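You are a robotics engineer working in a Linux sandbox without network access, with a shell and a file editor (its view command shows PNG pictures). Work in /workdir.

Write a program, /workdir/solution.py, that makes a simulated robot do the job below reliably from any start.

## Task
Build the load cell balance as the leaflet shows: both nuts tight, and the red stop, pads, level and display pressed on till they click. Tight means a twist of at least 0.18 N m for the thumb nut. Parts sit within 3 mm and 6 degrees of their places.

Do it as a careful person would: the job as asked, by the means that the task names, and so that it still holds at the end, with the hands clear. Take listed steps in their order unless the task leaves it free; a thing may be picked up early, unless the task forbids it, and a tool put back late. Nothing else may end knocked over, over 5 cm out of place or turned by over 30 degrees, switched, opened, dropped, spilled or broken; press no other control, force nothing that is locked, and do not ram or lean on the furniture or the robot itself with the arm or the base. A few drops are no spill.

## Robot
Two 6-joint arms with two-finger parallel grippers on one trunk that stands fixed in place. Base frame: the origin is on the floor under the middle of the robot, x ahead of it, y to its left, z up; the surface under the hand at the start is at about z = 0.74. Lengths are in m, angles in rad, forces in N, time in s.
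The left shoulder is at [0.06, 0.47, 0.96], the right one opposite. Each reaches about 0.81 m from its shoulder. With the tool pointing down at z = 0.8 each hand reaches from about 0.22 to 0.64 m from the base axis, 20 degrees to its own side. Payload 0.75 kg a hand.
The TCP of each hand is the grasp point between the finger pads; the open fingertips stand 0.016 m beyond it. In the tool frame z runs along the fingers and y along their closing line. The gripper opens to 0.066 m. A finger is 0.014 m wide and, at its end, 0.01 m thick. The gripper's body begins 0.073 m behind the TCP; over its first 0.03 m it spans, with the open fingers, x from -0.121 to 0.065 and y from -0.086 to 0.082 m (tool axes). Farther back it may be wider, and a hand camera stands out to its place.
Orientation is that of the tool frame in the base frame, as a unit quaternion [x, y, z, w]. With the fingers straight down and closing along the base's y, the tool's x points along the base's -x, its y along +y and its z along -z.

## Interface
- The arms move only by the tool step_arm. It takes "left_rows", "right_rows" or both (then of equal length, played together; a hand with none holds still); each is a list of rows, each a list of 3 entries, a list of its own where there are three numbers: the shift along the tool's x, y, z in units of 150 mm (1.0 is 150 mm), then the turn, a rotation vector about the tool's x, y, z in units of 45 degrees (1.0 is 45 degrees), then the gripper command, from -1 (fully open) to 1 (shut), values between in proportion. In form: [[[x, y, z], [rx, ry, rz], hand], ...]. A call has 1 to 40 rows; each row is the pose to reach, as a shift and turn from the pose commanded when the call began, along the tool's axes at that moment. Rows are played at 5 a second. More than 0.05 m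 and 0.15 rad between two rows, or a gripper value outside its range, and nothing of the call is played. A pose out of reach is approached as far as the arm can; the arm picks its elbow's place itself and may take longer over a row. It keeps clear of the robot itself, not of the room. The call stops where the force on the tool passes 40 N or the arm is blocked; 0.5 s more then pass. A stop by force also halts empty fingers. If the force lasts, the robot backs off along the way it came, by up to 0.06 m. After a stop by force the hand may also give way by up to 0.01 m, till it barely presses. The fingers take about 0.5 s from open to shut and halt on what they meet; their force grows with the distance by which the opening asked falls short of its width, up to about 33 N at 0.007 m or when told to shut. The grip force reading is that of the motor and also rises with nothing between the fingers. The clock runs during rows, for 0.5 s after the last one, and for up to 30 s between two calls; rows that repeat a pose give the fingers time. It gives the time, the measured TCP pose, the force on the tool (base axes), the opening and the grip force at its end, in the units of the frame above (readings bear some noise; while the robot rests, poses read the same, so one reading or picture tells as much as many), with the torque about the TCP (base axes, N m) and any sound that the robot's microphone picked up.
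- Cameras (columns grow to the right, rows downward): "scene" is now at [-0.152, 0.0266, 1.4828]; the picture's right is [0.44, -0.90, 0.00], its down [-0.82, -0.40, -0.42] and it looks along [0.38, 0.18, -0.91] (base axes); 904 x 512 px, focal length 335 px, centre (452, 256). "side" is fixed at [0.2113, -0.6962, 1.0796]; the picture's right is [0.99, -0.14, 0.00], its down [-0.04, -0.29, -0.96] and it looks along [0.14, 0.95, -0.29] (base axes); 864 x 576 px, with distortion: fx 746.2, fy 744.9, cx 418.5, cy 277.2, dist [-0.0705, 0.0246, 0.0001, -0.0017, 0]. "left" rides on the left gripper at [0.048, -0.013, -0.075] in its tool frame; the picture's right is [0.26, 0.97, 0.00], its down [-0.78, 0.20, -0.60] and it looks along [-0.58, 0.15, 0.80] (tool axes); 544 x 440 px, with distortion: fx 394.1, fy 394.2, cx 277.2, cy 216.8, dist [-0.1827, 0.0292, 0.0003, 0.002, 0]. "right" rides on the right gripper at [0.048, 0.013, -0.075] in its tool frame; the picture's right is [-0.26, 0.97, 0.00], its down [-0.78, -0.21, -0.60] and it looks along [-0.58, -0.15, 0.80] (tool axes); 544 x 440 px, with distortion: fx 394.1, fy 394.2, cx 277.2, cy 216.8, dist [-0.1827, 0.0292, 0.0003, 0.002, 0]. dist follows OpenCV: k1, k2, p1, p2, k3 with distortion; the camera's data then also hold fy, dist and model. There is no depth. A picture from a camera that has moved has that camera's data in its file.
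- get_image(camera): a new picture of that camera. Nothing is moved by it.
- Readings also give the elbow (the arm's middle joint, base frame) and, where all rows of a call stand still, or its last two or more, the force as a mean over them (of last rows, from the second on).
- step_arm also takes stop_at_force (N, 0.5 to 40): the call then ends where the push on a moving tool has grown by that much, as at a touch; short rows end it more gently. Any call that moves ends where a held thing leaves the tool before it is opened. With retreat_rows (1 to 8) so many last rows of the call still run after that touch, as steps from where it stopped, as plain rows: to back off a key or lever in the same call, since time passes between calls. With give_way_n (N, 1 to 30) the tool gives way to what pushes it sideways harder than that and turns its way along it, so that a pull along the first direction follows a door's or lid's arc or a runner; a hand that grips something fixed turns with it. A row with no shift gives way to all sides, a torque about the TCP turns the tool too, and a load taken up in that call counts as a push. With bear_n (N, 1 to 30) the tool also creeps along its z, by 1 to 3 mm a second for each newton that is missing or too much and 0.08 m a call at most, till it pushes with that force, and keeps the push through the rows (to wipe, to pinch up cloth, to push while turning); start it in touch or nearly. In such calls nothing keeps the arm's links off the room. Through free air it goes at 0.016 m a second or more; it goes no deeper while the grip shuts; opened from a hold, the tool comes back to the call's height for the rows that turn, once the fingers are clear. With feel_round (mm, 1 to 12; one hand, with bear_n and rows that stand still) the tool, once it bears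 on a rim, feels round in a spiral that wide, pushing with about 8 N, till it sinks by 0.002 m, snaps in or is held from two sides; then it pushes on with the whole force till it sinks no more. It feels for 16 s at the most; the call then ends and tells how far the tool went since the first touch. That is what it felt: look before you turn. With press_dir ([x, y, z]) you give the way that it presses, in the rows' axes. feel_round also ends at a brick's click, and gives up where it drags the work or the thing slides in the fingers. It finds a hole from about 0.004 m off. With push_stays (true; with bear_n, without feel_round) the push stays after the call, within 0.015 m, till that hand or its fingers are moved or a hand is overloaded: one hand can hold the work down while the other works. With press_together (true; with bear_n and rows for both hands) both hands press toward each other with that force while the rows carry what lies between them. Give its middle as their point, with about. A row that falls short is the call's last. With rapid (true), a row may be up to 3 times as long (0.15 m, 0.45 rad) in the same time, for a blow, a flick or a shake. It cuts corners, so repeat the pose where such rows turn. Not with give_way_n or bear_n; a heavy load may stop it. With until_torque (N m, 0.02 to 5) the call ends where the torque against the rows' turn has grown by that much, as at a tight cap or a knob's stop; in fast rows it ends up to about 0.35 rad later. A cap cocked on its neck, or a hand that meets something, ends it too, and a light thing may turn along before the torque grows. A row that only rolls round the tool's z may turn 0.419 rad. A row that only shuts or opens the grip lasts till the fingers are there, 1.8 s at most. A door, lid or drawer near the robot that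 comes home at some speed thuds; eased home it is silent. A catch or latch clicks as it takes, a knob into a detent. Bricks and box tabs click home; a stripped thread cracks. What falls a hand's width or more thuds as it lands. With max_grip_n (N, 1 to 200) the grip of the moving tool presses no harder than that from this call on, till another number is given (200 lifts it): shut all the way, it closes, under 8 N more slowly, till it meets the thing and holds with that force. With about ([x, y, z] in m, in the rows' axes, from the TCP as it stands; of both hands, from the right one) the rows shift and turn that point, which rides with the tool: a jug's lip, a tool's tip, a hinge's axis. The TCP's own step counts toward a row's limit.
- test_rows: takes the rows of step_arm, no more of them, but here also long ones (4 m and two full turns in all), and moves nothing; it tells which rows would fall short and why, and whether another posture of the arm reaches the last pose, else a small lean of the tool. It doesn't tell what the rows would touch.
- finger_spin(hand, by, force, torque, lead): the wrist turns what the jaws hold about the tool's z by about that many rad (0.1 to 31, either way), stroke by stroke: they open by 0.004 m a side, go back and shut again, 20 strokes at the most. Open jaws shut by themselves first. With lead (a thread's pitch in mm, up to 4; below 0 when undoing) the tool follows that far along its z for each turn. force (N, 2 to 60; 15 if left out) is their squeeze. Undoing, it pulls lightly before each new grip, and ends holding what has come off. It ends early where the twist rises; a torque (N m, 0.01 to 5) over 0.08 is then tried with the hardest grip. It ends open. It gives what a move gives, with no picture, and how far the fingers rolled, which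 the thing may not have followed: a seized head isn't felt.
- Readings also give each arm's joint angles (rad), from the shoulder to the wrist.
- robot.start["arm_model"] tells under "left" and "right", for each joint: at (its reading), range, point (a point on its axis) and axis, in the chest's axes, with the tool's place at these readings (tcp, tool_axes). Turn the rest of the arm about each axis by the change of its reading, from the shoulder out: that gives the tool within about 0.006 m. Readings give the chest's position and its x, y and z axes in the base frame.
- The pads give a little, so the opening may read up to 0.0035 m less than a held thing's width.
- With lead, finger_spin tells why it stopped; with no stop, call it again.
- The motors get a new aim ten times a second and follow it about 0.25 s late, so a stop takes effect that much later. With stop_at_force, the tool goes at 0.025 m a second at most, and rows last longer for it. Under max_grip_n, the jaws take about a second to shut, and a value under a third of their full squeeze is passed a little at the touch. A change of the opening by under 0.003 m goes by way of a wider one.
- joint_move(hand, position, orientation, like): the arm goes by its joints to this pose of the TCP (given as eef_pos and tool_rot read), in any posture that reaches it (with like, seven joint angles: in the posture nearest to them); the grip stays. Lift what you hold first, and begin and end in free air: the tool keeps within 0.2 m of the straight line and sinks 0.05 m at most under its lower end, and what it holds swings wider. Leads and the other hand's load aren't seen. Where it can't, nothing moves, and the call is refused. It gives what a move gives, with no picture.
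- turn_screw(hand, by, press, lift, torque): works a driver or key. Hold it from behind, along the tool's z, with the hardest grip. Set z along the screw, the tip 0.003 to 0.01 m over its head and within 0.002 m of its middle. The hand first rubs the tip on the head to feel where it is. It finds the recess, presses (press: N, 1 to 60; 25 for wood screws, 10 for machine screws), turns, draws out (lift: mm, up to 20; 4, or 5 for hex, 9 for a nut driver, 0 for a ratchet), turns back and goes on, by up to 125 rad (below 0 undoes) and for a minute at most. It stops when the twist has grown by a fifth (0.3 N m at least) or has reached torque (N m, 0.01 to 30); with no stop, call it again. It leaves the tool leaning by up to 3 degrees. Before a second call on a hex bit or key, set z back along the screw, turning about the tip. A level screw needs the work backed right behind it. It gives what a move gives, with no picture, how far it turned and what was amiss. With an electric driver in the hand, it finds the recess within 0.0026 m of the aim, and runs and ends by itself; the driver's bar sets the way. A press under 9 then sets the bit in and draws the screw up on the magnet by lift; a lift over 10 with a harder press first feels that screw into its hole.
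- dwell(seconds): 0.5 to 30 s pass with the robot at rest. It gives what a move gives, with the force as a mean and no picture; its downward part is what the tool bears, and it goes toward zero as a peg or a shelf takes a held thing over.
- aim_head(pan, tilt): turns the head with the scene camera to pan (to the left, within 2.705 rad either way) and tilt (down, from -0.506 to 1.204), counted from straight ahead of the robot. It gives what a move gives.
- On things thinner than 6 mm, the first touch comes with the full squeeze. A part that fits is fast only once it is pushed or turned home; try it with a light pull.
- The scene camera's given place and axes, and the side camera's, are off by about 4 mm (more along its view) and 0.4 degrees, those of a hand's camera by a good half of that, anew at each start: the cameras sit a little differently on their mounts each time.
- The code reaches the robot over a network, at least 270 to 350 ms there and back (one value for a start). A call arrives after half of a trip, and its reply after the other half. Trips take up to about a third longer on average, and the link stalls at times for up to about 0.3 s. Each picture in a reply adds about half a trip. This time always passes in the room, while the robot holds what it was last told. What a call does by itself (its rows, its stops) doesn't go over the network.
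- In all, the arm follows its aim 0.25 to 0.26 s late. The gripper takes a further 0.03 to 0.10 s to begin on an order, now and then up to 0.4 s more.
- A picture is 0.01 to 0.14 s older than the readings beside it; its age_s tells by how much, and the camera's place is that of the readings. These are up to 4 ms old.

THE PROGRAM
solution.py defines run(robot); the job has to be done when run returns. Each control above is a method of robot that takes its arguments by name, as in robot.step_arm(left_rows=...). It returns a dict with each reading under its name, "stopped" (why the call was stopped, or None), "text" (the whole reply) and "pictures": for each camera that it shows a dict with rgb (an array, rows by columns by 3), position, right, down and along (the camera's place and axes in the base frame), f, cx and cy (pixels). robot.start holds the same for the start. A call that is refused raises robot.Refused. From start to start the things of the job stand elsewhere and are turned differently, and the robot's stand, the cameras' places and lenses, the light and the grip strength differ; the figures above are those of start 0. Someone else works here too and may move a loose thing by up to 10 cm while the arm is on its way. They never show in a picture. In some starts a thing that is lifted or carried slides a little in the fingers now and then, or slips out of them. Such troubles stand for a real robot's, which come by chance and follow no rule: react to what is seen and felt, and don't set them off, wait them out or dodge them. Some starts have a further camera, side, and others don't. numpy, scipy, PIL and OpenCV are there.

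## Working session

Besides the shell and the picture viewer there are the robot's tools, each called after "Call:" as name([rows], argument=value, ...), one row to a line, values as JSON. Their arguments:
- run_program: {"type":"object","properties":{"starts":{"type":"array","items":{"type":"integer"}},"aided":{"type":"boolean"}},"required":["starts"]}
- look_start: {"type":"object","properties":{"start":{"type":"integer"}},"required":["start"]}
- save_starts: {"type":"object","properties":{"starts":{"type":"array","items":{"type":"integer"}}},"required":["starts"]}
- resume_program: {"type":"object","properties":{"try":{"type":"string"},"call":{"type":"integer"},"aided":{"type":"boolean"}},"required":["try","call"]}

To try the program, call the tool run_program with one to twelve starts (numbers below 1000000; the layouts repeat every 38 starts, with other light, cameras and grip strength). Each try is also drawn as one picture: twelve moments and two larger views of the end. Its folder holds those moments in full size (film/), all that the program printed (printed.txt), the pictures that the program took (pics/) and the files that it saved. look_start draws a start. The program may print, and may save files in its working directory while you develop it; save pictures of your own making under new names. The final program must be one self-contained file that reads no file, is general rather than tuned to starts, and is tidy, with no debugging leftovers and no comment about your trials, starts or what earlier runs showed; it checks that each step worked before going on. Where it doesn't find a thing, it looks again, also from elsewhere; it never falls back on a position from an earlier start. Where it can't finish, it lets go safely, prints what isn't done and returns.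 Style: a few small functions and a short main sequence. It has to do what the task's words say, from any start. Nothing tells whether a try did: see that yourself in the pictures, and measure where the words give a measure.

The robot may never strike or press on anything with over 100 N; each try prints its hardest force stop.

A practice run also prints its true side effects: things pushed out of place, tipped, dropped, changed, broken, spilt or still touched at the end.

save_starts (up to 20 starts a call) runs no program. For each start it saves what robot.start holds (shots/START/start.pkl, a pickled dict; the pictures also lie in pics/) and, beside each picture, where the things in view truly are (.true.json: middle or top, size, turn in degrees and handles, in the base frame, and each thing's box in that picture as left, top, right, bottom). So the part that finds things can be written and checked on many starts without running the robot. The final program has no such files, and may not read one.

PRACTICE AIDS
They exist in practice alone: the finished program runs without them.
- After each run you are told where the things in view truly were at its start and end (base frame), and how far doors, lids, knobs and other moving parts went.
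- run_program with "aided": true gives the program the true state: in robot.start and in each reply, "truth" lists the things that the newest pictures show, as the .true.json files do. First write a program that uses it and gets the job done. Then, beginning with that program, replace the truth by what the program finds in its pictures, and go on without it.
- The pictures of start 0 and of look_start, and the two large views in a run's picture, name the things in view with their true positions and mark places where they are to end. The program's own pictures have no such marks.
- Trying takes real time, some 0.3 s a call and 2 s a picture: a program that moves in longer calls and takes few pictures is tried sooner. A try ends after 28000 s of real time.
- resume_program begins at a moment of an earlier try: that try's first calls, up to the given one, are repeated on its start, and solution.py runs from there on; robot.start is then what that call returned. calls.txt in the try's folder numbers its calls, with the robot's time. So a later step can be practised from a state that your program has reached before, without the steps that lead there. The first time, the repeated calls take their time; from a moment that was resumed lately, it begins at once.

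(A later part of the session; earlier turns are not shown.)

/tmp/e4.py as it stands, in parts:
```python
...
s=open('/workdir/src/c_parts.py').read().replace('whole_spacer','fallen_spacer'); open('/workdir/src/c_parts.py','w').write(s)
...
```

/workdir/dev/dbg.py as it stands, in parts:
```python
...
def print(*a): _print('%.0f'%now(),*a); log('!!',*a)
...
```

Call:
run_program(starts=[212,213,214,215,216,217,218,219,220,221,222,223])

```text
start 212: the program ran to its end; ended at 2279 s after 1082 calls; force stops 0; side effects: none; picture: runs/039_start212/film.png
truly, at the start (base frame, m): blue spacer middle [0.517, 0.329, 0.746], turned 148.0 degrees; bar load cell middle [0.393, 0.259, 0.765], turned -93.0 degrees; blue spacer middle [0.497, 0.235, 0.746], turned 36.0 degrees; pan carrier middle [0.394, -0.307, 0.748], turned -4.0 degrees; round pan middle [0.586, -0.181, 0.753], turned 93.0 degrees; overload stop middle [0.711, 0.365, 0.746], turned 63.0 degrees; thumb nut middle [0.345, 0.12, 0.747], turned 123.0 degrees; thumb nut middle [0.576, 0.28, 0.747], turned -64.0 degrees; bubble level middle [0.695, 0.309, 0.748], turned -101.0 degrees; display module middle [0.619, -0.056, 0.751], turned -52.0 degrees; pan pad middle [0.519, 0.434, 0.749], turned -123.0 degrees; pan pad middle [0.619, 0.291, 0.749], turned -120.0 degrees; pan pad middle [0.592, 0.154, 0.749], turned -29.0 degrees; pan pad middle [0.575, 0.008, 0.749], turned 19.0 degrees; balance base middle [0.465, 0.03, 0.768], turned -90.0 degrees; green tipped slug middle [0.405, -0.41, 0.76], turned 0.0 degrees
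truly, at the end (base frame, m): blue spacer middle [0.487, 0.112, 0.76], turned 90.0 degrees; bar load cell middle [0.487, 0.059, 0.791], turned -90.0 degrees; blue spacer middle [0.488, 0.006, 0.794], turned -89.0 degrees; pan carrier middle [0.487, 0.006, 0.808], turned 91.0 degrees; round pan middle [0.487, 0.007, 0.835], turned 139.0 degrees; overload stop middle [0.487, 0.007, 0.76], turned 33.0 degrees; thumb nut middle [0.487, 0.113, 0.795], turned 70.0 degrees; thumb nut middle [0.487, 0.006, 0.816], turned -136.0 degrees; bubble level middle [0.41, -0.065, 0.762], turned -146.0 degrees; display module middle [0.411, 0.1, 0.765], turned -90.0 degrees; pan pad middle [0.441, 0.005, 0.818], turned -120.0 degrees; pan pad middle [0.533, 0.007, 0.818], turned -145.0 degrees; pan pad middle [0.488, -0.04, 0.818], turned -57.0 degrees; pan pad middle [0.487, 0.052, 0.818], turned -4.0 degrees; green tipped slug middle [0.405, -0.41, 0.76], turned 0.0 degrees; blue weight case middle [0.4, 0.48, 0.748], turned -84.0 degrees
display: the display does not go on
The balance is built.

start 213: the program ran to its end; ended at 1636 s after 782 calls; force stops 0; side effects: none; picture: runs/039_start213/film.png
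truly, at the start (base frame, m): blue spacer middle [0.516, 0.39, 0.746], turned -175.0 degrees; bar load cell middle [0.347, 0.37, 0.765], turned -127.0 degrees; blue spacer middle [0.642, 0.291, 0.746], turned -172.0 degrees; pan carrier middle [0.373, -0.206, 0.748], turned 70.0 degrees; round pan middle [0.548, -0.185, 0.753], turned -80.0 degrees; overload stop middle [0.434, 0.259, 0.746], turned 28.0 degrees; thumb nut middle [0.557, 0.172, 0.747], turned 123.0 degrees; thumb nut middle [0.435, 0.477, 0.747], turned -26.0 degrees; bubble level middle [0.45, 0.319, 0.748], turned -63.0 degrees; display module middle [0.571, 0.062, 0.751], turned 99.0 degrees; pan pad middle [0.557, 0.244, 0.749], turned -142.0 degrees; pan pad middle [0.584, 0.386, 0.749], turned -17.0 degrees; pan pad middle [0.511, 0.242, 0.749], turned 115.0 degrees; pan pad middle [0.653, 0.412, 0.749], turned -109.0 degrees; balance base middle [0.415, 0.08, 0.768], turned -90.0 degrees; green tipped slug middle [0.355, -0.36, 0.76], turned 0.0 degrees
truly, at the end (base frame, m): blue spacer middle [0.437, 0.163, 0.76], turned 91.0 degrees; bar load cell middle [0.436, 0.11, 0.791], turned -91.0 degrees; blue spacer middle [0.436, 0.058, 0.794], turned 90.0 degrees; pan carrier middle [0.436, 0.057, 0.808], turned 89.0 degrees; round pan middle [0.436, 0.057, 0.835], turned -7.0 degrees; overload stop middle [0.437, 0.057, 0.76], turned 12.0 degrees; thumb nut middle [0.436, 0.057, 0.816], turned 68.0 degrees; thumb nut middle [0.437, 0.163, 0.795], turned -33.0 degrees; bubble level middle [0.36, -0.015, 0.762], turned -108.0 degrees; display module middle [0.361, 0.15, 0.765], turned -90.0 degrees; pan pad middle [0.436, 0.011, 0.818], turned -157.0 degrees; pan pad middle [0.39,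 0.058, 0.818], turned -33.0 degrees; pan pad middle [0.437, 0.103, 0.818], turned 84.0 degrees; pan pad middle [0.482, 0.056, 0.818], turned 174.0 degrees; check weight body middle [0.435, -0.51, 0.788], turned -90.0 degrees; blue weight case middle [0.35, 0.53, 0.748], turned -84.0 degrees
The balance is built.

start 214: the program ran to its end; ended at 1858 s after 846 calls; force stops 0; side effects: none; picture: runs/039_start214/film.png
truly, at the start (base frame, m): blue spacer middle [0.381, 0.275, 0.746], turned -17.0 degrees; bar load cell middle [0.411, 0.348, 0.765], turned 2.0 degrees; blue spacer middle [0.409, 0.173, 0.746], turned -142.0 degrees; pan carrier middle [0.363, -0.323, 0.748], turned 96.0 degrees; round pan middle [0.549, -0.279, 0.753], turned 26.0 degrees; overload stop middle [0.584, 0.047, 0.746], turned -106.0 degrees; thumb nut middle [0.535, 0.174, 0.747], turned -96.0 degrees; thumb nut middle [0.509, 0.262, 0.747], turned 108.0 degrees; bubble level middle [0.562, 0.113, 0.748], turned -145.0 degrees; display module middle [0.59, -0.125, 0.751], turned -110.0 degrees; pan pad middle [0.587, 0.196, 0.749], turned 27.0 degrees; pan pad middle [0.464, 0.187, 0.749], turned -83.0 degrees; pan pad middle [0.532, 0.039, 0.749], turned -109.0 degrees; pan pad middle [0.435, 0.252, 0.749], turned -68.0 degrees; balance base middle [0.415, -0.02, 0.768], turned -90.0 degrees; blue weight case middle [0.35, 0.43, 0.748], turned -84.0 degrees
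truly, at the end (base frame, m): blue spacer middle [0.437, 0.064, 0.76], turned -90.0 degrees; bar load cell middle [0.436, 0.012, 0.791], turned -91.0 degrees; blue spacer middle [0.436, -0.041, 0.794], turned 89.0 degrees; pan carrier middle [0.436, -0.042, 0.808], turned 90.0 degrees; round pan middle [0.435, -0.042, 0.835], turned 53.0 degrees; overload stop middle [0.437, -0.042, 0.76], turned -167.0 degrees; thumb nut middle [0.436, -0.041, 0.816], turned -83.0 degrees; thumb nut middle [0.437, 0.064, 0.795], turned 35.0 degrees; bubble level middle [0.36, -0.114, 0.762], turned -162.0 degrees; display module middle [0.361, 0.051, 0.765], turned -90.0 degrees; pan pad middle [0.436, -0.088, 0.818], turned 114.0 degrees; pan pad middle [0.39, -0.041, 0.818], turned -84.0 degrees; pan pad middle [0.482, -0.042, 0.818], turned -94.0 degrees; pan pad middle [0.437, 0.004, 0.818], turned -99.0 degrees; green tipped slug middle [0.355, -0.46, 0.76], turned 0.0 degrees; yellow tipped slug middle [0.4, -0.46, 0.76], turned 0.0 degrees
The balance is built.

start 215: the program ran to its end; ended at 1777 s after 816 calls; force stops 0; side effects: none; picture: runs/039_start215/film.png
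truly, at the start (base frame, m): blue spacer middle [0.537, 0.247, 0.746], turned -52.0 degrees; bar load cell middle [0.537, 0.432, 0.765], turned -175.0 degrees; blue spacer middle [0.551, 0.126, 0.746], turned -170.0 degrees; pan carrier middle [0.366, -0.184, 0.748], turned 167.0 degrees; round pan middle [0.535, -0.172, 0.753], turned 10.0 degrees; overload stop middle [0.33, 0.338, 0.746], turned -38.0 degrees; thumb nut middle [0.288, 0.029, 0.747], turned -101.0 degrees; thumb nut middle [0.536, 0.311, 0.747], turned 77.0 degrees; bubble level middle [0.607, 0.224, 0.748], turned 23.0 degrees; display module middle [0.559, 0.027, 0.751], turned -175.0 degrees; pan pad middle [0.313, 0.271, 0.749], turned -142.0 degrees; pan pad middle [0.58, 0.168, 0.749], turned 25.0 degrees; pan pad middle [0.579, -0.05, 0.749], turned -3.0 degrees; pan pad middle [0.619, 0.092, 0.749], turned 91.0 degrees; balance base middle [0.415, 0.08, 0.768], turned -90.0 degrees; green tipped slug middle [0.355, -0.36, 0.76], turned 0.0 degrees
truly, at the end (base frame, m): blue spacer middle [0.437, 0.163, 0.76], turned -90.0 degrees; bar load cell middle [0.437, 0.11, 0.791], turned -90.0 degrees; blue spacer middle [0.437, 0.058, 0.794], turned 89.0 degrees; pan carrier middle [0.437, 0.057, 0.808], turned -90.0 degrees; round pan middle [0.435, 0.056, 0.835], turned -1.0 degrees; overload stop middle [0.437, 0.057, 0.76], turned -53.0 degrees; thumb nut middle [0.437, 0.057, 0.816], turned -153.0 degrees; thumb nut middle [0.437, 0.163, 0.795], turned 21.0 degrees; bubble level middle [0.36, -0.015, 0.762], turned 38.0 degrees; display module middle [0.361, 0.15, 0.765], turned -90.0 degrees; pan pad middle [0.437, 0.011, 0.818], turned -158.0 degrees; pan pad middle [0.483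, 0.057, 0.818], turned 10.0 degrees; pan pad middle [0.438, 0.103, 0.818], turned -49.0 degrees; pan pad middle [0.391, 0.057, 0.818], turned 92.0 degrees; check weight body middle [0.435, -0.51, 0.788], turned -90.0 degrees; blue weight case middle [0.35, 0.53, 0.748], turned -84.0 degrees
carrier: the carrier is not where it seemed to be
The balance is built.

start 216: the program ran to its end; ended at 2526 s after 1207 calls; force stops 0; side effects: none; picture: runs/039_start216/film.png
truly, at the start (base frame, m): blue spacer middle [0.583, 0.195, 0.746], turned -151.0 degrees; bar load cell middle [0.457, 0.202, 0.765], turned -10.0 degrees; blue spacer middle [0.648, 0.354, 0.746], turned 142.0 degrees; pan carrier middle [0.401, -0.29, 0.748], turned 43.0 degrees; round pan middle [0.568, -0.293, 0.753], turned -95.0 degrees; overload stop middle [0.492, 0.368, 0.746], turned 21.0 degrees; thumb nut middle [0.651, 0.267, 0.747], turned -149.0 degrees; thumb nut middle [0.667, -0.125, 0.747], turned 174.0 degrees; bubble level middle [0.39, 0.264, 0.748], turned -113.0 degrees; display module middle [0.553, -0.157, 0.751], turned -18.0 degrees; pan pad middle [0.672, 0.172, 0.749], turned -59.0 degrees; pan pad middle [0.537, 0.304, 0.749], turned -36.0 degrees; pan pad middle [0.58, 0.131, 0.749], turned -88.0 degrees; pan pad middle [0.349, -0.065, 0.749], turned -103.0 degrees; balance base middle [0.465, 0.03, 0.768], turned -90.0 degrees; blue weight case middle [0.4, 0.48, 0.748], turned -84.0 degrees
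truly, at the end (base frame, m): blue spacer middle [0.487, 0.007, 0.794], turned 90.0 degrees; bar load cell middle [0.486, 0.06, 0.791], turned -89.0 degrees; blue spacer middle [0.486, 0.113, 0.76], turned 91.0 degrees; pan carrier middle [0.487, 0.007, 0.808], turned 92.0 degrees; round pan middle [0.486, 0.007, 0.835], turned -28.0 degrees; overload stop middle [0.487, 0.007, 0.76], turned -23.0 degrees; thumb nut middle [0.485, 0.113, 0.795], turned 125.0 degrees; thumb nut middle [0.487, 0.007, 0.816], turned 82.0 degrees; bubble level middle [0.411, -0.066, 0.762], turned -158.0 degrees; display module middle [0.41, 0.099, 0.765], turned -89.0 degrees; pan pad middle [0.533, 0.009, 0.818], turned -86.0 degrees; pan pad middle [0.485, 0.053, 0.818], turned -77.0 degrees; pan pad middle [0.489, -0.039, 0.818], turned -101.0 degrees; pan pad middle [0.441, 0.005, 0.818], turned -73.0 degrees; green tipped slug middle [0.405, -0.41, 0.76], turned 0.0 degrees; blue weight case middle [0.4, 0.48, 0.748], turned -84.0 degrees
The balance is built.

start 217: the program ran to its end; ended at 1750 s after 828 calls; force stops 0; side effects: none; picture: runs/039_start217/film.png
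truly, at the start (base frame, m): blue spacer middle [0.317, 0.355, 0.746], turned 127.0 degrees; bar load cell middle [0.379, 0.418, 0.765], turned -90.0 degrees; blue spacer middle [0.624, 0.432, 0.746], turned 82.0 degrees; pan carrier middle [0.395, -0.12, 0.748], turned 82.0 degrees; round pan middle [0.552, -0.081, 0.753], turned 173.0 degrees; overload stop middle [0.524, 0.189, 0.746], turned -47.0 degrees; thumb nut middle [0.308, 0.423, 0.747], turned -102.0 degrees; thumb nut middle [0.562, 0.332, 0.747], turned -170.0 degrees; bubble level middle [0.528, 0.281, 0.748], turned -88.0 degrees; display module middle [0.596, 0.182, 0.751], turned 7.0 degrees; pan pad middle [0.5, 0.02, 0.749], turned 94.0 degrees; pan pad middle [0.48, 0.527, 0.749], turned -114.0 degrees; pan pad middle [0.507, 0.383, 0.749], turned -1.0 degrees; pan pad middle [0.399, -0.007, 0.749], turned 29.0 degrees; check weight body middle [0.435, -0.41, 0.788], turned -90.0 degrees; yellow tipped slug middle [0.4, -0.26, 0.76], turned 0.0 degrees
truly, at the end (base frame, m): blue spacer middle [0.436, 0.263, 0.76], turned 90.0 degrees; bar load cell middle [0.436, 0.21, 0.791], turned -90.0 degrees; blue spacer middle [0.436, 0.157, 0.794], turned -90.0 degrees; pan carrier middle [0.436, 0.157, 0.808], turned 90.0 degrees; round pan middle [0.435, 0.157, 0.835], turned -160.0 degrees; overload stop middle [0.436, 0.157, 0.76], turned -78.0 degrees; thumb nut middle [0.436, 0.263, 0.795], turned -158.0 degrees; thumb nut middle [0.436, 0.157, 0.816], turned 162.0 degrees; bubble level middle [0.359, 0.085, 0.762], turned -134.0 degrees; display module middle [0.36, 0.25, 0.765], turned -90.0 degrees; pan pad middle [0.482, 0.157, 0.818], turned 107.0 degrees; pan pad middle [0.39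, 0.157, 0.818], turned -158.0 degrees; pan pad middle [0.436, 0.203, 0.818], turned -34.0 degrees; pan pad middle [0.436, 0.111, 0.818], turned 29.0 degrees; check weight body middle [0.435, -0.41, 0.788], turned -90.0 degrees; blue weight case middle [0.35, 0.63, 0.748], turned -84.0 degrees
display: the display does not go on
The balance is built.

start 218: the program ran to its end; ended at 2052 s after 887 calls; force stops 0; side effects: none; picture: runs/039_start218/film.png
truly, at the start (base frame, m): blue spacer middle [0.564, 0.444, 0.746], turned 19.0 degrees; bar load cell middle [0.358, 0.402, 0.765], turned -102.0 degrees; blue spacer middle [0.312, 0.247, 0.746], turned -96.0 degrees; pan carrier middle [0.351, -0.166, 0.748], turned 82.0 degrees; round pan middle [0.517, -0.146, 0.753], turned -23.0 degrees; overload stop middle [0.462, 0.43, 0.746], turned 143.0 degrees; thumb nut middle [0.54, 0.255, 0.747], turned 167.0 degrees; thumb nut middle [0.584, -0.002, 0.747], turned 146.0 degrees; bubble level middle [0.582, 0.191, 0.748], turned -25.0 degrees; display module middle [0.607, 0.071, 0.751], turned 39.0 degrees; pan pad middle [0.483, 0.296, 0.749], turned 86.0 degrees; pan pad middle [0.459, 0.35, 0.749], turned -173.0 degrees; pan pad middle [0.298, -0.036, 0.749], turned -123.0 degrees; pan pad middle [0.581, 0.248, 0.749], turned -32.0 degrees; balance base middle [0.415, 0.08, 0.768], turned -90.0 degrees; green tipped slug middle [0.355, -0.36, 0.76], turned 0.0 degrees
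truly, at the end (base frame, m): blue spacer middle [0.436, 0.058, 0.794], turned -91.0 degrees; bar load cell middle [0.436, 0.111, 0.791], turned -91.0 degrees; blue spacer middle [0.437, 0.163, 0.76], turned -90.0 degrees; pan carrier middle [0.436, 0.058, 0.808], turned 89.0 degrees; round pan middle [0.517, -0.146, 0.753], turned -23.0 degrees; overload stop middle [0.437, 0.057, 0.76], turned 104.0 degrees; thumb nut middle [0.437, 0.163, 0.795], turned 119.0 degrees; thumb nut middle [0.436, 0.058, 0.816], turned 63.0 degrees; bubble level middle [0.36, -0.015, 0.762], turned -25.0 degrees; display module middle [0.607, 0.071, 0.751], turned 39.0 degrees; pan pad middle [0.39, 0.058, 0.818], turned 70.0 degrees; pan pad middle [0.436, 0.104, 0.818], turned 142.0 degrees; pan pad middle [0.482, 0.057, 0.818], turned -137.0 degrees; pan pad middle [0.435, 0.012, 0.818], turned -16.0 degrees; check weight body middle [0.435, -0.51, 0.788], turned -90.0 degrees; blue weight case middle [0.35, 0.53, 0.748], turned -84.0 degrees
level: the level is not where it seemed to be
display: the display is not where it seemed to be
display: the display is not where it seemed to be
display: the display is not where it seemed to be
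display: the display is not where it seemed to be
display: the display is not where it seemed to be
display: the display is not where it seemed to be
display: the display is not where it seemed to be
display: the display is not where it seemed to be
display: the display is not where it seemed to be
Not done: display, pan

start 219: the program ran to its end; ended at 1804 s after 847 calls; force stops 0; side effects: none; picture: runs/039_start219/film.png
truly, at the start (base frame, m): blue spacer middle [0.592, 0.339, 0.746], turned 71.0 degrees; bar load cell middle [0.349, 0.342, 0.765], turned -130.0 degrees; blue spacer middle [0.486, 0.273, 0.746], turned 70.0 degrees; pan carrier middle [0.293, -0.178, 0.748], turned -165.0 degrees; round pan middle [0.472, -0.191, 0.753], turned 29.0 degrees; overload stop middle [0.535, 0.25, 0.746], turned 163.0 degrees; thumb nut middle [0.522, 0.205, 0.747], turned -87.0 degrees; thumb nut middle [0.242, 0.209, 0.747], turned 31.0 degrees; bubble level middle [0.592, 0.411, 0.748], turned -164.0 degrees; display module middle [0.536, 0.119, 0.751], turned -155.0 degrees; pan pad middle [0.506, 0.058, 0.749], turned -17.0 degrees; pan pad middle [0.494, 0.408, 0.749], turned -31.0 degrees; pan pad middle [0.39, -0.073, 0.749], turned -66.0 degrees; pan pad middle [0.521, 0.014, 0.749], turned 33.0 degrees; balance base middle [0.365, 0.08, 0.768], turned -90.0 degrees; balance leaflet middle [0.703, 0.077, 0.873], turned -89.0 degrees
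truly, at the end (base frame, m): blue spacer middle [0.386, 0.058, 0.794], turned 90.0 degrees; bar load cell middle [0.386, 0.111, 0.791], turned -91.0 degrees; blue spacer middle [0.387, 0.164, 0.76], turned -90.0 degrees; pan carrier middle [0.386, 0.057, 0.808], turned -91.0 degrees; round pan middle [0.385, 0.056, 0.835], turned 21.0 degrees; overload stop middle [0.387, 0.057, 0.76], turned -30.0 degrees; thumb nut middle [0.386, 0.058, 0.816], turned -11.0 degrees; thumb nut middle [0.387, 0.163, 0.795], turned -52.0 degrees; bubble level middle [0.31, -0.015, 0.762], turned 107.0 degrees; display module middle [0.311, 0.15, 0.765], turned -90.0 degrees; pan pad middle [0.385, 0.011, 0.818], turned -3.0 degrees; pan pad middle [0.386, 0.103, 0.818], turned -92.0 degrees; pan pad middle [0.34, 0.058, 0.818], turned -127.0 degrees; pan pad middle [0.432, 0.057, 0.818], turned 16.0 degrees; check weight body middle [0.385, -0.51, 0.788], turned -90.0 degrees; yellow tipped slug middle [0.35, -0.36, 0.76], turned 0.0 degrees
carrier: the carrier is not where it seemed to be
level: the level does not go on
The balance is built.

start 220: the program ran to its end; ended at 1761 s after 845 calls; force stops 0; side effects: none; picture: runs/039_start220/film.png
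truly, at the start (base frame, m): blue spacer middle [0.444, 0.458, 0.746], turned -131.0 degrees; bar load cell middle [0.359, 0.358, 0.765], turned 67.0 degrees; blue spacer middle [0.581, 0.419, 0.746], turned 0.0 degrees; pan carrier middle [0.435, -0.224, 0.748], turned 55.0 degrees; round pan middle [0.6, -0.161, 0.753], turned -178.0 degrees; overload stop middle [0.602, 0.084, 0.746], turned 78.0 degrees; thumb nut middle [0.452, 0.344, 0.747], turned 149.0 degrees; thumb nut middle [0.617, 0.254, 0.747], turned 175.0 degrees; bubble level middle [0.668, 0.4, 0.748], turned 32.0 degrees; display module middle [0.53, 0.301, 0.751], turned -11.0 degrees; pan pad middle [0.43, 0.397, 0.749], turned 139.0 degrees; pan pad middle [0.655, 0.174, 0.749], turned -18.0 degrees; pan pad middle [0.592, 0.303, 0.749], turned -19.0 degrees; pan pad middle [0.595, 0.347, 0.749], turned 26.0 degrees; balance base middle [0.465, 0.08, 0.768], turned -90.0 degrees; blue weight case middle [0.4, 0.53, 0.748], turned -84.0 degrees
truly, at the end (base frame, m): blue spacer middle [0.485, 0.057, 0.794], turned 89.0 degrees; bar load cell middle [0.485, 0.11, 0.791], turned -90.0 degrees; blue spacer middle [0.486, 0.163, 0.76], turned -90.0 degrees; pan carrier middle [0.485, 0.057, 0.808], turned 89.0 degrees; round pan middle [0.484, 0.057, 0.835], turned -114.0 degrees; overload stop middle [0.486, 0.058, 0.76], turned 62.0 degrees; thumb nut middle [0.485, 0.164, 0.795], turned 100.0 degrees; thumb nut middle [0.485, 0.057, 0.816], turned 152.0 degrees; bubble level middle [0.409, -0.014, 0.762], turned -13.0 degrees; display module middle [0.409, 0.151, 0.765], turned -90.0 degrees; pan pad middle [0.486, 0.103, 0.818], turned 90.0 degrees; pan pad middle [0.531, 0.057,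 0.818], turned -49.0 degrees; pan pad middle [0.485, 0.011, 0.818], turned -50.0 degrees; pan pad middle [0.439, 0.058, 0.818], turned 43.0 degrees; check weight body middle [0.485, -0.51, 0.788], turned -90.0 degrees; blue weight case middle [0.4, 0.53, 0.748], turned -84.0 degrees
The balance is built.

start 221: the program ran to its end; ended at 2095 s after 956 calls; force stops 0; side effects: none; picture: runs/039_start221/film.png
truly, at the start (base frame, m): blue spacer middle [0.571, 0.191, 0.746], turned -70.0 degrees; bar load cell middle [0.385, 0.221, 0.765], turned -73.0 degrees; blue spacer middle [0.507, 0.248, 0.746], turned -53.0 degrees; pan carrier middle [0.358, -0.229, 0.748], turned -100.0 degrees; round pan middle [0.53, -0.261, 0.753], turned 122.0 degrees; overload stop middle [0.317, 0.29, 0.746], turned 111.0 degrees; thumb nut middle [0.644, 0.298, 0.747], turned -59.0 degrees; thumb nut middle [0.563, 0.122, 0.747], turned 8.0 degrees; bubble level middle [0.335, 0.342, 0.748], turned 144.0 degrees; display module middle [0.571, -0.112, 0.751], turned -62.0 degrees; pan pad middle [0.535, -0.029, 0.749], turned -31.0 degrees; pan pad middle [0.323, 0.216, 0.749], turned 135.0 degrees; pan pad middle [0.298, -0.111, 0.749], turned -32.0 degrees; pan pad middle [0.634, -0.025, 0.749], turned 3.0 degrees; balance base middle [0.415, -0.02, 0.768], turned -90.0 degrees; green tipped slug middle [0.355, -0.46, 0.76], turned 0.0 degrees
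truly, at the end (base frame, m): blue spacer middle [0.438, -0.042, 0.794], turned -90.0 degrees; bar load cell middle [0.438, 0.01, 0.791], turned -90.0 degrees; blue spacer middle [0.438, 0.063, 0.76], turned -90.0 degrees; pan carrier middle [0.438, -0.043, 0.808], turned -90.0 degrees; round pan middle [0.437, -0.043, 0.835], turned 152.0 degrees; overload stop middle [0.437, -0.043, 0.76], turned 38.0 degrees; thumb nut middle [0.437, 0.063, 0.795], turned -126.0 degrees; thumb nut middle [0.438, -0.043, 0.816], turned -19.0 degrees; bubble level middle [0.361, -0.115, 0.762], turned 69.0 degrees; display module middle [0.361, 0.05, 0.765], turned -90.0 degrees; pan pad middle [0.438, -0.089, 0.818], turned -18.0 degrees; pan pad middle [0.438, 0.003, 0.818], turned 119.0 degrees; pan pad middle [0.392, -0.043, 0.818], turned -18.0 degrees; pan pad middle [0.484, -0.043, 0.818], turned 34.0 degrees; green tipped slug middle [0.355, -0.46, 0.76], turned 0.0 degrees; yellow tipped slug middle [0.4, -0.46, 0.76], turned 0.0 degrees
pad 4: the pad cannot be set as it is held
display: the display does not go on
The balance is built.

start 222: the program ran to its end; ended at 2119 s after 994 calls; force stops 0; side effects: none; picture: runs/039_start222/film.png
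truly, at the start (base frame, m): blue spacer middle [0.33, 0.188, 0.746], turned 10.0 degrees; bar load cell middle [0.402, 0.295, 0.765], turned -165.0 degrees; blue spacer middle [0.571, 0.005, 0.746], turned -144.0 degrees; pan carrier middle [0.354, -0.191, 0.748], turned -72.0 degrees; round pan middle [0.528, -0.242, 0.753], turned -12.0 degrees; overload stop middle [0.525, 0.121, 0.746], turned -83.0 degrees; thumb nut middle [0.287, 0.279, 0.747], turned -3.0 degrees; thumb nut middle [0.633, 0.162, 0.747], turned 79.0 degrees; bubble level middle [0.506, 0.404, 0.748], turned 91.0 degrees; display module middle [0.545, -0.085, 0.751], turned -90.0 degrees; pan pad middle [0.287, 0.041, 0.749], turned 165.0 degrees; pan pad middle [0.488, 0.201, 0.749], turned -172.0 degrees; pan pad middle [0.617, 0.216, 0.749], turned 97.0 degrees; pan pad middle [0.626, 0.018, 0.749], turned -176.0 degrees; balance base middle [0.415, 0.03, 0.768], turned -90.0 degrees; green tipped slug middle [0.355, -0.41, 0.76], turned 0.0 degrees
truly, at the end (base frame, m): blue spacer middle [0.436, 0.114, 0.76], turned 90.0 degrees; bar load cell middle [0.436, 0.061, 0.791], turned -89.0 degrees; blue spacer middle [0.436, 0.008, 0.794], turned -89.0 degrees; pan carrier middle [0.436, 0.008, 0.808], turned -89.0 degrees; round pan middle [0.435, 0.007, 0.835], turned 39.0 degrees; overload stop middle [0.436, 0.009, 0.76], turned -113.0 degrees; thumb nut middle [0.435, 0.115, 0.795], turned -42.0 degrees; thumb nut middle [0.436, 0.008, 0.816], turned 9.0 degrees; bubble level middle [0.359, -0.064, 0.762], turned -29.0 degrees; display module middle [0.359, 0.101, 0.765], turned -89.0 degrees; pan pad middle [0.39, 0.007, 0.818], turned -178.0 degrees; pan pad middle [0.436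, 0.054, 0.818], turned 158.0 degrees; pan pad middle [0.437, -0.038, 0.818], turned 98.0 degrees; pan pad middle [0.482, 0.009, 0.818], turned -130.0 degrees; green tipped slug middle [0.355, -0.41, 0.76], turned 0.0 degrees; check weight body middle [0.435, -0.56, 0.788], turned -90.0 degrees
The balance is built.

start 223: the program ran to its end; ended at 1807 s after 840 calls; force stops 0; side effects: none; picture: runs/039_start223/film.png
truly, at the start (base frame, m): blue spacer middle [0.506, 0.291, 0.746], turned 22.0 degrees; bar load cell middle [0.387, 0.324, 0.765], turned -102.0 degrees; blue spacer middle [0.612, 0.166, 0.746], turned 53.0 degrees; pan carrier middle [0.359, -0.183, 0.748], turned -80.0 degrees; round pan middle [0.592, -0.195, 0.753], turned -2.0 degrees; overload stop middle [0.634, 0.037, 0.746], turned 16.0 degrees; thumb nut middle [0.477, 0.448, 0.747], turned 154.0 degrees; thumb nut middle [0.642, 0.416, 0.747], turned -15.0 degrees; bubble level middle [0.646, 0.285, 0.748], turned 177.0 degrees; display module middle [0.56, 0.007, 0.751], turned -101.0 degrees; pan pad middle [0.585, 0.443, 0.749], turned 8.0 degrees; pan pad middle [0.526, 0.355, 0.749], turned 178.0 degrees; pan pad middle [0.484, -0.15, 0.749], turned -173.0 degrees; pan pad middle [0.575, 0.109, 0.749], turned 167.0 degrees; balance base middle [0.415, 0.08, 0.768], turned -90.0 degrees; green tipped slug middle [0.355, -0.36, 0.76], turned 0.0 degrees
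truly, at the end (base frame, m): blue spacer middle [0.436, 0.164, 0.76], turned -90.0 degrees; bar load cell middle [0.436, 0.111, 0.791], turned -90.0 degrees; blue spacer middle [0.436, 0.057, 0.794], turned 90.0 degrees; pan carrier middle [0.436, 0.058, 0.808], turned -91.0 degrees; round pan middle [0.435, 0.058, 0.835], turned 63.0 degrees; overload stop middle [0.437, 0.057, 0.76], turned -30.0 degrees; thumb nut middle [0.436, 0.163, 0.795], turned 55.0 degrees; thumb nut middle [0.436, 0.058, 0.816], turned -118.0 degrees; bubble level middle [0.36, -0.015, 0.762], turned 102.0 degrees; display module middle [0.361, 0.15, 0.765], turned -90.0 degrees; pan pad middle [0.39, 0.059, 0.818], turned -23.0 degrees; pan pad middle [0.437, 0.104, 0.818], turned 132.0 degrees; pan pad middle [0.436, 0.012, 0.818], turned -144.0 degrees; pan pad middle [0.482, 0.058, 0.818], turned 167.0 degrees; check weight body middle [0.435, -0.51, 0.788], turned -90.0 degrees; blue weight case middle [0.35, 0.53, 0.748], turned -84.0 degrees
The balance is built.
```

```bash
cd /workdir; cp solution.py dev/final_039.py; cp -r src dev/src_039; cat > dev/last.py <<'E'
import cv2,glob,sys,numpy as np
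run=sys.argv[1]; n=int(sys.argv[2])
P=sorted(glob.glob(f'/workdir/runs/{run}/pics/*.png'),key=lambda p:int(p.split('/')[-1].split('_')[0]))
print([p.split('/')[-1] for p in P[-40:]])
ims=[]
for p in [p for p in P if 'scene' not in p][-n:]:
    im=cv2.imread(p); im=cv2.resize(im,(544,440)); cv2.putText(im,p.split('/')[-1],(4,16),0,0.5,(0,255,255),1,cv2.LINE_AA); ims.append(im)
cv2.imwrite('/tmp/n.png',np.vstack([np.hstack(ims[k:k+3]) for k in range(0,n,3)]))
cv2.imwrite('/tmp/s.png',cv2.resize(cv2.imread([p for p in P if 'scene' in p][-1]),None,fx=1.8,fy=1.8,interpolation=cv2.INTER_CUBIC))
E
dev/py dev/last.py 039_start218 9; sed -n 140,220p src/g_survey.py; sed -n 80,200p src/e_plan.py
```

```text
['831_scene.png', '834_left.png', '836_left.png', '838_left.png', '842_right.png', '844_right.png', '846_right.png', '850_left.png', '855_scene.png', '858_left.png', '860_left.png', '862_left.png', '866_right.png', '868_right.png', '870_right.png', '874_left.png', '879_scene.png', '882_left.png', '884_left.png', '886_left.png', '890_right.png', '892_right.png', '894_right.png', '898_left.png', '903_scene.png', '906_left.png', '908_left.png', '910_left.png', '914_right.png', '916_right.png', '918_right.png', '922_left.png', '927_scene.png', '930_left.png', '932_left.png', '934_left.png', '938_right.png', '940_right.png', '942_right.png', '946_left.png']
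            park(self, arm)
        self.robot.aim_head(pan=pan, tilt=0.9)
        return self.robot.get_image(camera="scene")["pictures"]["scene"]

    def views(self, picture):
        """The view from the head, then views from the hands."""
        yield View(picture)
        for arm, (x, y) in itertools.product(self.arms, [(100, 60), (-40, 60), (60, 330)]):
            if arm.calibrated:
                yield view_from(self, arm, self.plate[:3, 3] + (x, arm.sign * y, 0), 130, 0, 230)

    def survey(self, pan, needed):
        """Finds the parts that are still to be mounted, looking on till one of the needed kind shows."""
        picture, found = self.head_picture(pan), []
        if self.plate is None:
            self.plate = find_base(View(picture))
        counts = Counter(step.kind for step in self.to_do)
        for view in self.views(picture):
            found += find_parts(self, view, counts)
            if any(score > 0.35 and thing.kind is needed for score, thing in found):
                break
        known = [thing for thing in self.loose if thing not in self.misses and thing.pose[2, 3] < TABLE + PLATE_TOP + 4]
        self.loose = []
        for score, match in sorted(found + [(0.2, thing) for thing in known], key=lambda match: -match[0]):
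            thing = next((old for old in known if old.kind is match.kind and norm((old.pose - match.pose)[:2, 3]) < 12), match)
            if counts[thing.kind] and all(norm((thing.pose - other.pose)[:2, 3]) > 20 for other in self.loose):
                counts[thing.kind] -= 1
                self.loose.append(thing)
                say("found", thing.kind.name, round(score, 2), thing.pose[:3, 3].round(), round(np.degrees(yaw_of(thing.pose))))
        self.clutter = find_clutter(self, View(picture))

                    best = cost, turned
        return best

    def free_spots(self, kind, near):
        """Poses on the bench, well apart and nearest first, at which a part can be set down."""
        radius = norm(kind.corners[:, :2], axis=1).max()
        taken = widen(np.maximum(self.known, self.clutter), radius + 18) > TABLE + 1
        points = np.argwhere(~taken)[:, ::-1] * CELL_SIZE + MAP_CORNER
        spots = []
        while len(points) and len(spots) < 8:
            spots.append(points[norm(points - near, axis=1).argmin()])
            points = points[norm(points - spots[-1], axis=1) > 60]
        return [at(*spot, TABLE) @ turn for spot in spots for turn in kind.headings]


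class Plan:
    """How a part gets to its seat: in one go, or by way of a spot where it can be taken anew."""

    def __init__(self, bench, thing):
        self.bench, self.thing, self.kind = bench, thing, thing.kind
        ahead, self.step = next((k, step) for k, step in enumerate(bench.to_do) if step.kind is thing.kind.upright)
        self.due, self.room, self.options = ahead == 0, Room(bench, thing, ahead), list(grasps(bench.arms, thing.kind))

    def holds(self, ahead):
        """The ways to take the part where it lies, cheapest first: cost, grasp and the part's pose as grasped."""
        room, holds = Room(self.bench, self.thing, ahead), []
        for grasp, skew in itertools.product(self.options, SKEWS if self.kind in (SPACER, CELL, DISPLAY) else (0,)):
            grasp = replace(grasp, skew=skew)
            if grasp.span < OPEN:
                cost, pose = room.best(grasp, self.kind, self.thing.pose)
                holds.append((cost + 2.5 * grasp.lean ** 2 + 12 * abs(skew) + 12 * grasp.tight, grasp, pose))
        return sorted(holds, key=lambda hold: hold[0])

    def hemmed_in(self):
        """Whether the next step would make the part much harder to take."""
        near = norm((self.thing.pose - self.bench.seat(self.bench.to_do[0]))[:2, 3]) < 220
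        return near and self.holds(1)[0][0] > self.holds(0)[0][0] + RETAKE

    def right(self, grasp):
        """The cost of setting a fallen part down a quarter turn nearer to upright, and its pose then."""
        kind, grasp = self.kind.righted(grasp)
        spots = self.room.free_spots(kind, self.bench.plate[:2, 3]) if grasp.hold[2, 2] < -0.6 else []
        options = [self.room.best(grasp, kind, spot) for spot in spots]
        return min(options, key=lambda option: option[0], default=(np.inf, None))

    def put(self, grasp):
        if self.kind.fell_from:
            return self.right(grasp)
        cost, pose = self.room.best(grasp, self.kind, self.bench.seat(self.step), self.step.depth + 12)
        cost += (100 if self.kind is NUT else 4) * grasp.lean ** 2 + 60 * max(0, grasp.lean - 0.42) ** 2
        return cost + 20 * grasp.tight, pose

    @cached_property
    def puts(self):
        return np.array([self.put(grasp)[0] for grasp in self.options])

    @lru_cache(4)
    def stages(self, relay):
        """Spots for setting the part down, each with the cost of going on from there, to its seat or in a relay."""
        spots = self.room.free_spots(self.kind, self.bench.plate[:2, 3])
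        if self.due:
            on_base = [self.bench.plate @ at(x, y) @ turn
                       for x, y in ((-58, -30), (-70, -20), (-70, 0)) for turn in self.kind.headings]
            spots += [spot for spot in on_base if overlap(self.room.close, apply(spot, self.kind.sole)) < 1]
        ways = [(put, grasp) for put, grasp in zip(self.puts, self.options) if put < self.puts.min() + RETAKE]
        if relay:
            ways = [(RELAY + 12 * grasp.tight, grasp) for grasp in self.options if any(grasp.arm is way.arm for _, way in ways)]
        stages = [(RETAKE + min(cost + self.room.best(grasp, self.kind, spot)[0] for cost, grasp in ways), spot)
                  for spot in spots if ways]
        return sorted(stages, key=lambda stage: stage[0])

    def onward(self, grasp, bound=np.inf):
        """The cost of going on with a grasp, the part's next pose, and whether that is its seat."""
        best = (*self.put(grasp), True) if self.due else (np.inf, None, False)
        for relay in range(1 + self.due):
            if min(best[0], bound) > self.puts.min() + RETAKE + relay * RELAY:
                for rest, spot in self.stages(relay):
                    if rest < min(best[0], bound):
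                        cost, pose = self.room.best(grasp, self.kind, spot)
                        best = min(best, (rest + cost, pose, False), key=lambda option: option[0])
        return best

    def take(self):
        """The cost of the best way to take the part, and its grasp."""
        best = np.inf, None
        for cost, grasp, pose in self.holds(0):
            if cost < best[0]:
                cost += self.onward(replace(grasp, skew=0), best[0] - cost)[0]
            if cost < best[0]:
                best = cost, replace(grasp, hold=inv(self.thing.pose) @ pose @ grasp.hold)
        return best


def choose(bench, thorough):
    """The plan and grasp for the handiest part that is due, after any that this one would hem in."""
    options = []
    for plan in (Plan(bench, thing) for thing in bench.loose):
        urgent = thorough and plan.hemmed_in()
        if urgent or plan.due:
            cost, grasp = plan.take()
            options.append((cost + 50 * plan.due - 100 * urgent, plan, grasp))
    cost, plan, grasp = min(options, key=lambda option: option[0], default=(np.inf, None, None))
    if grasp is None:
        raise Trouble("no %s is to be seen within reach" % bench.to_do[0].kind.name)
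    return plan, grasp
```

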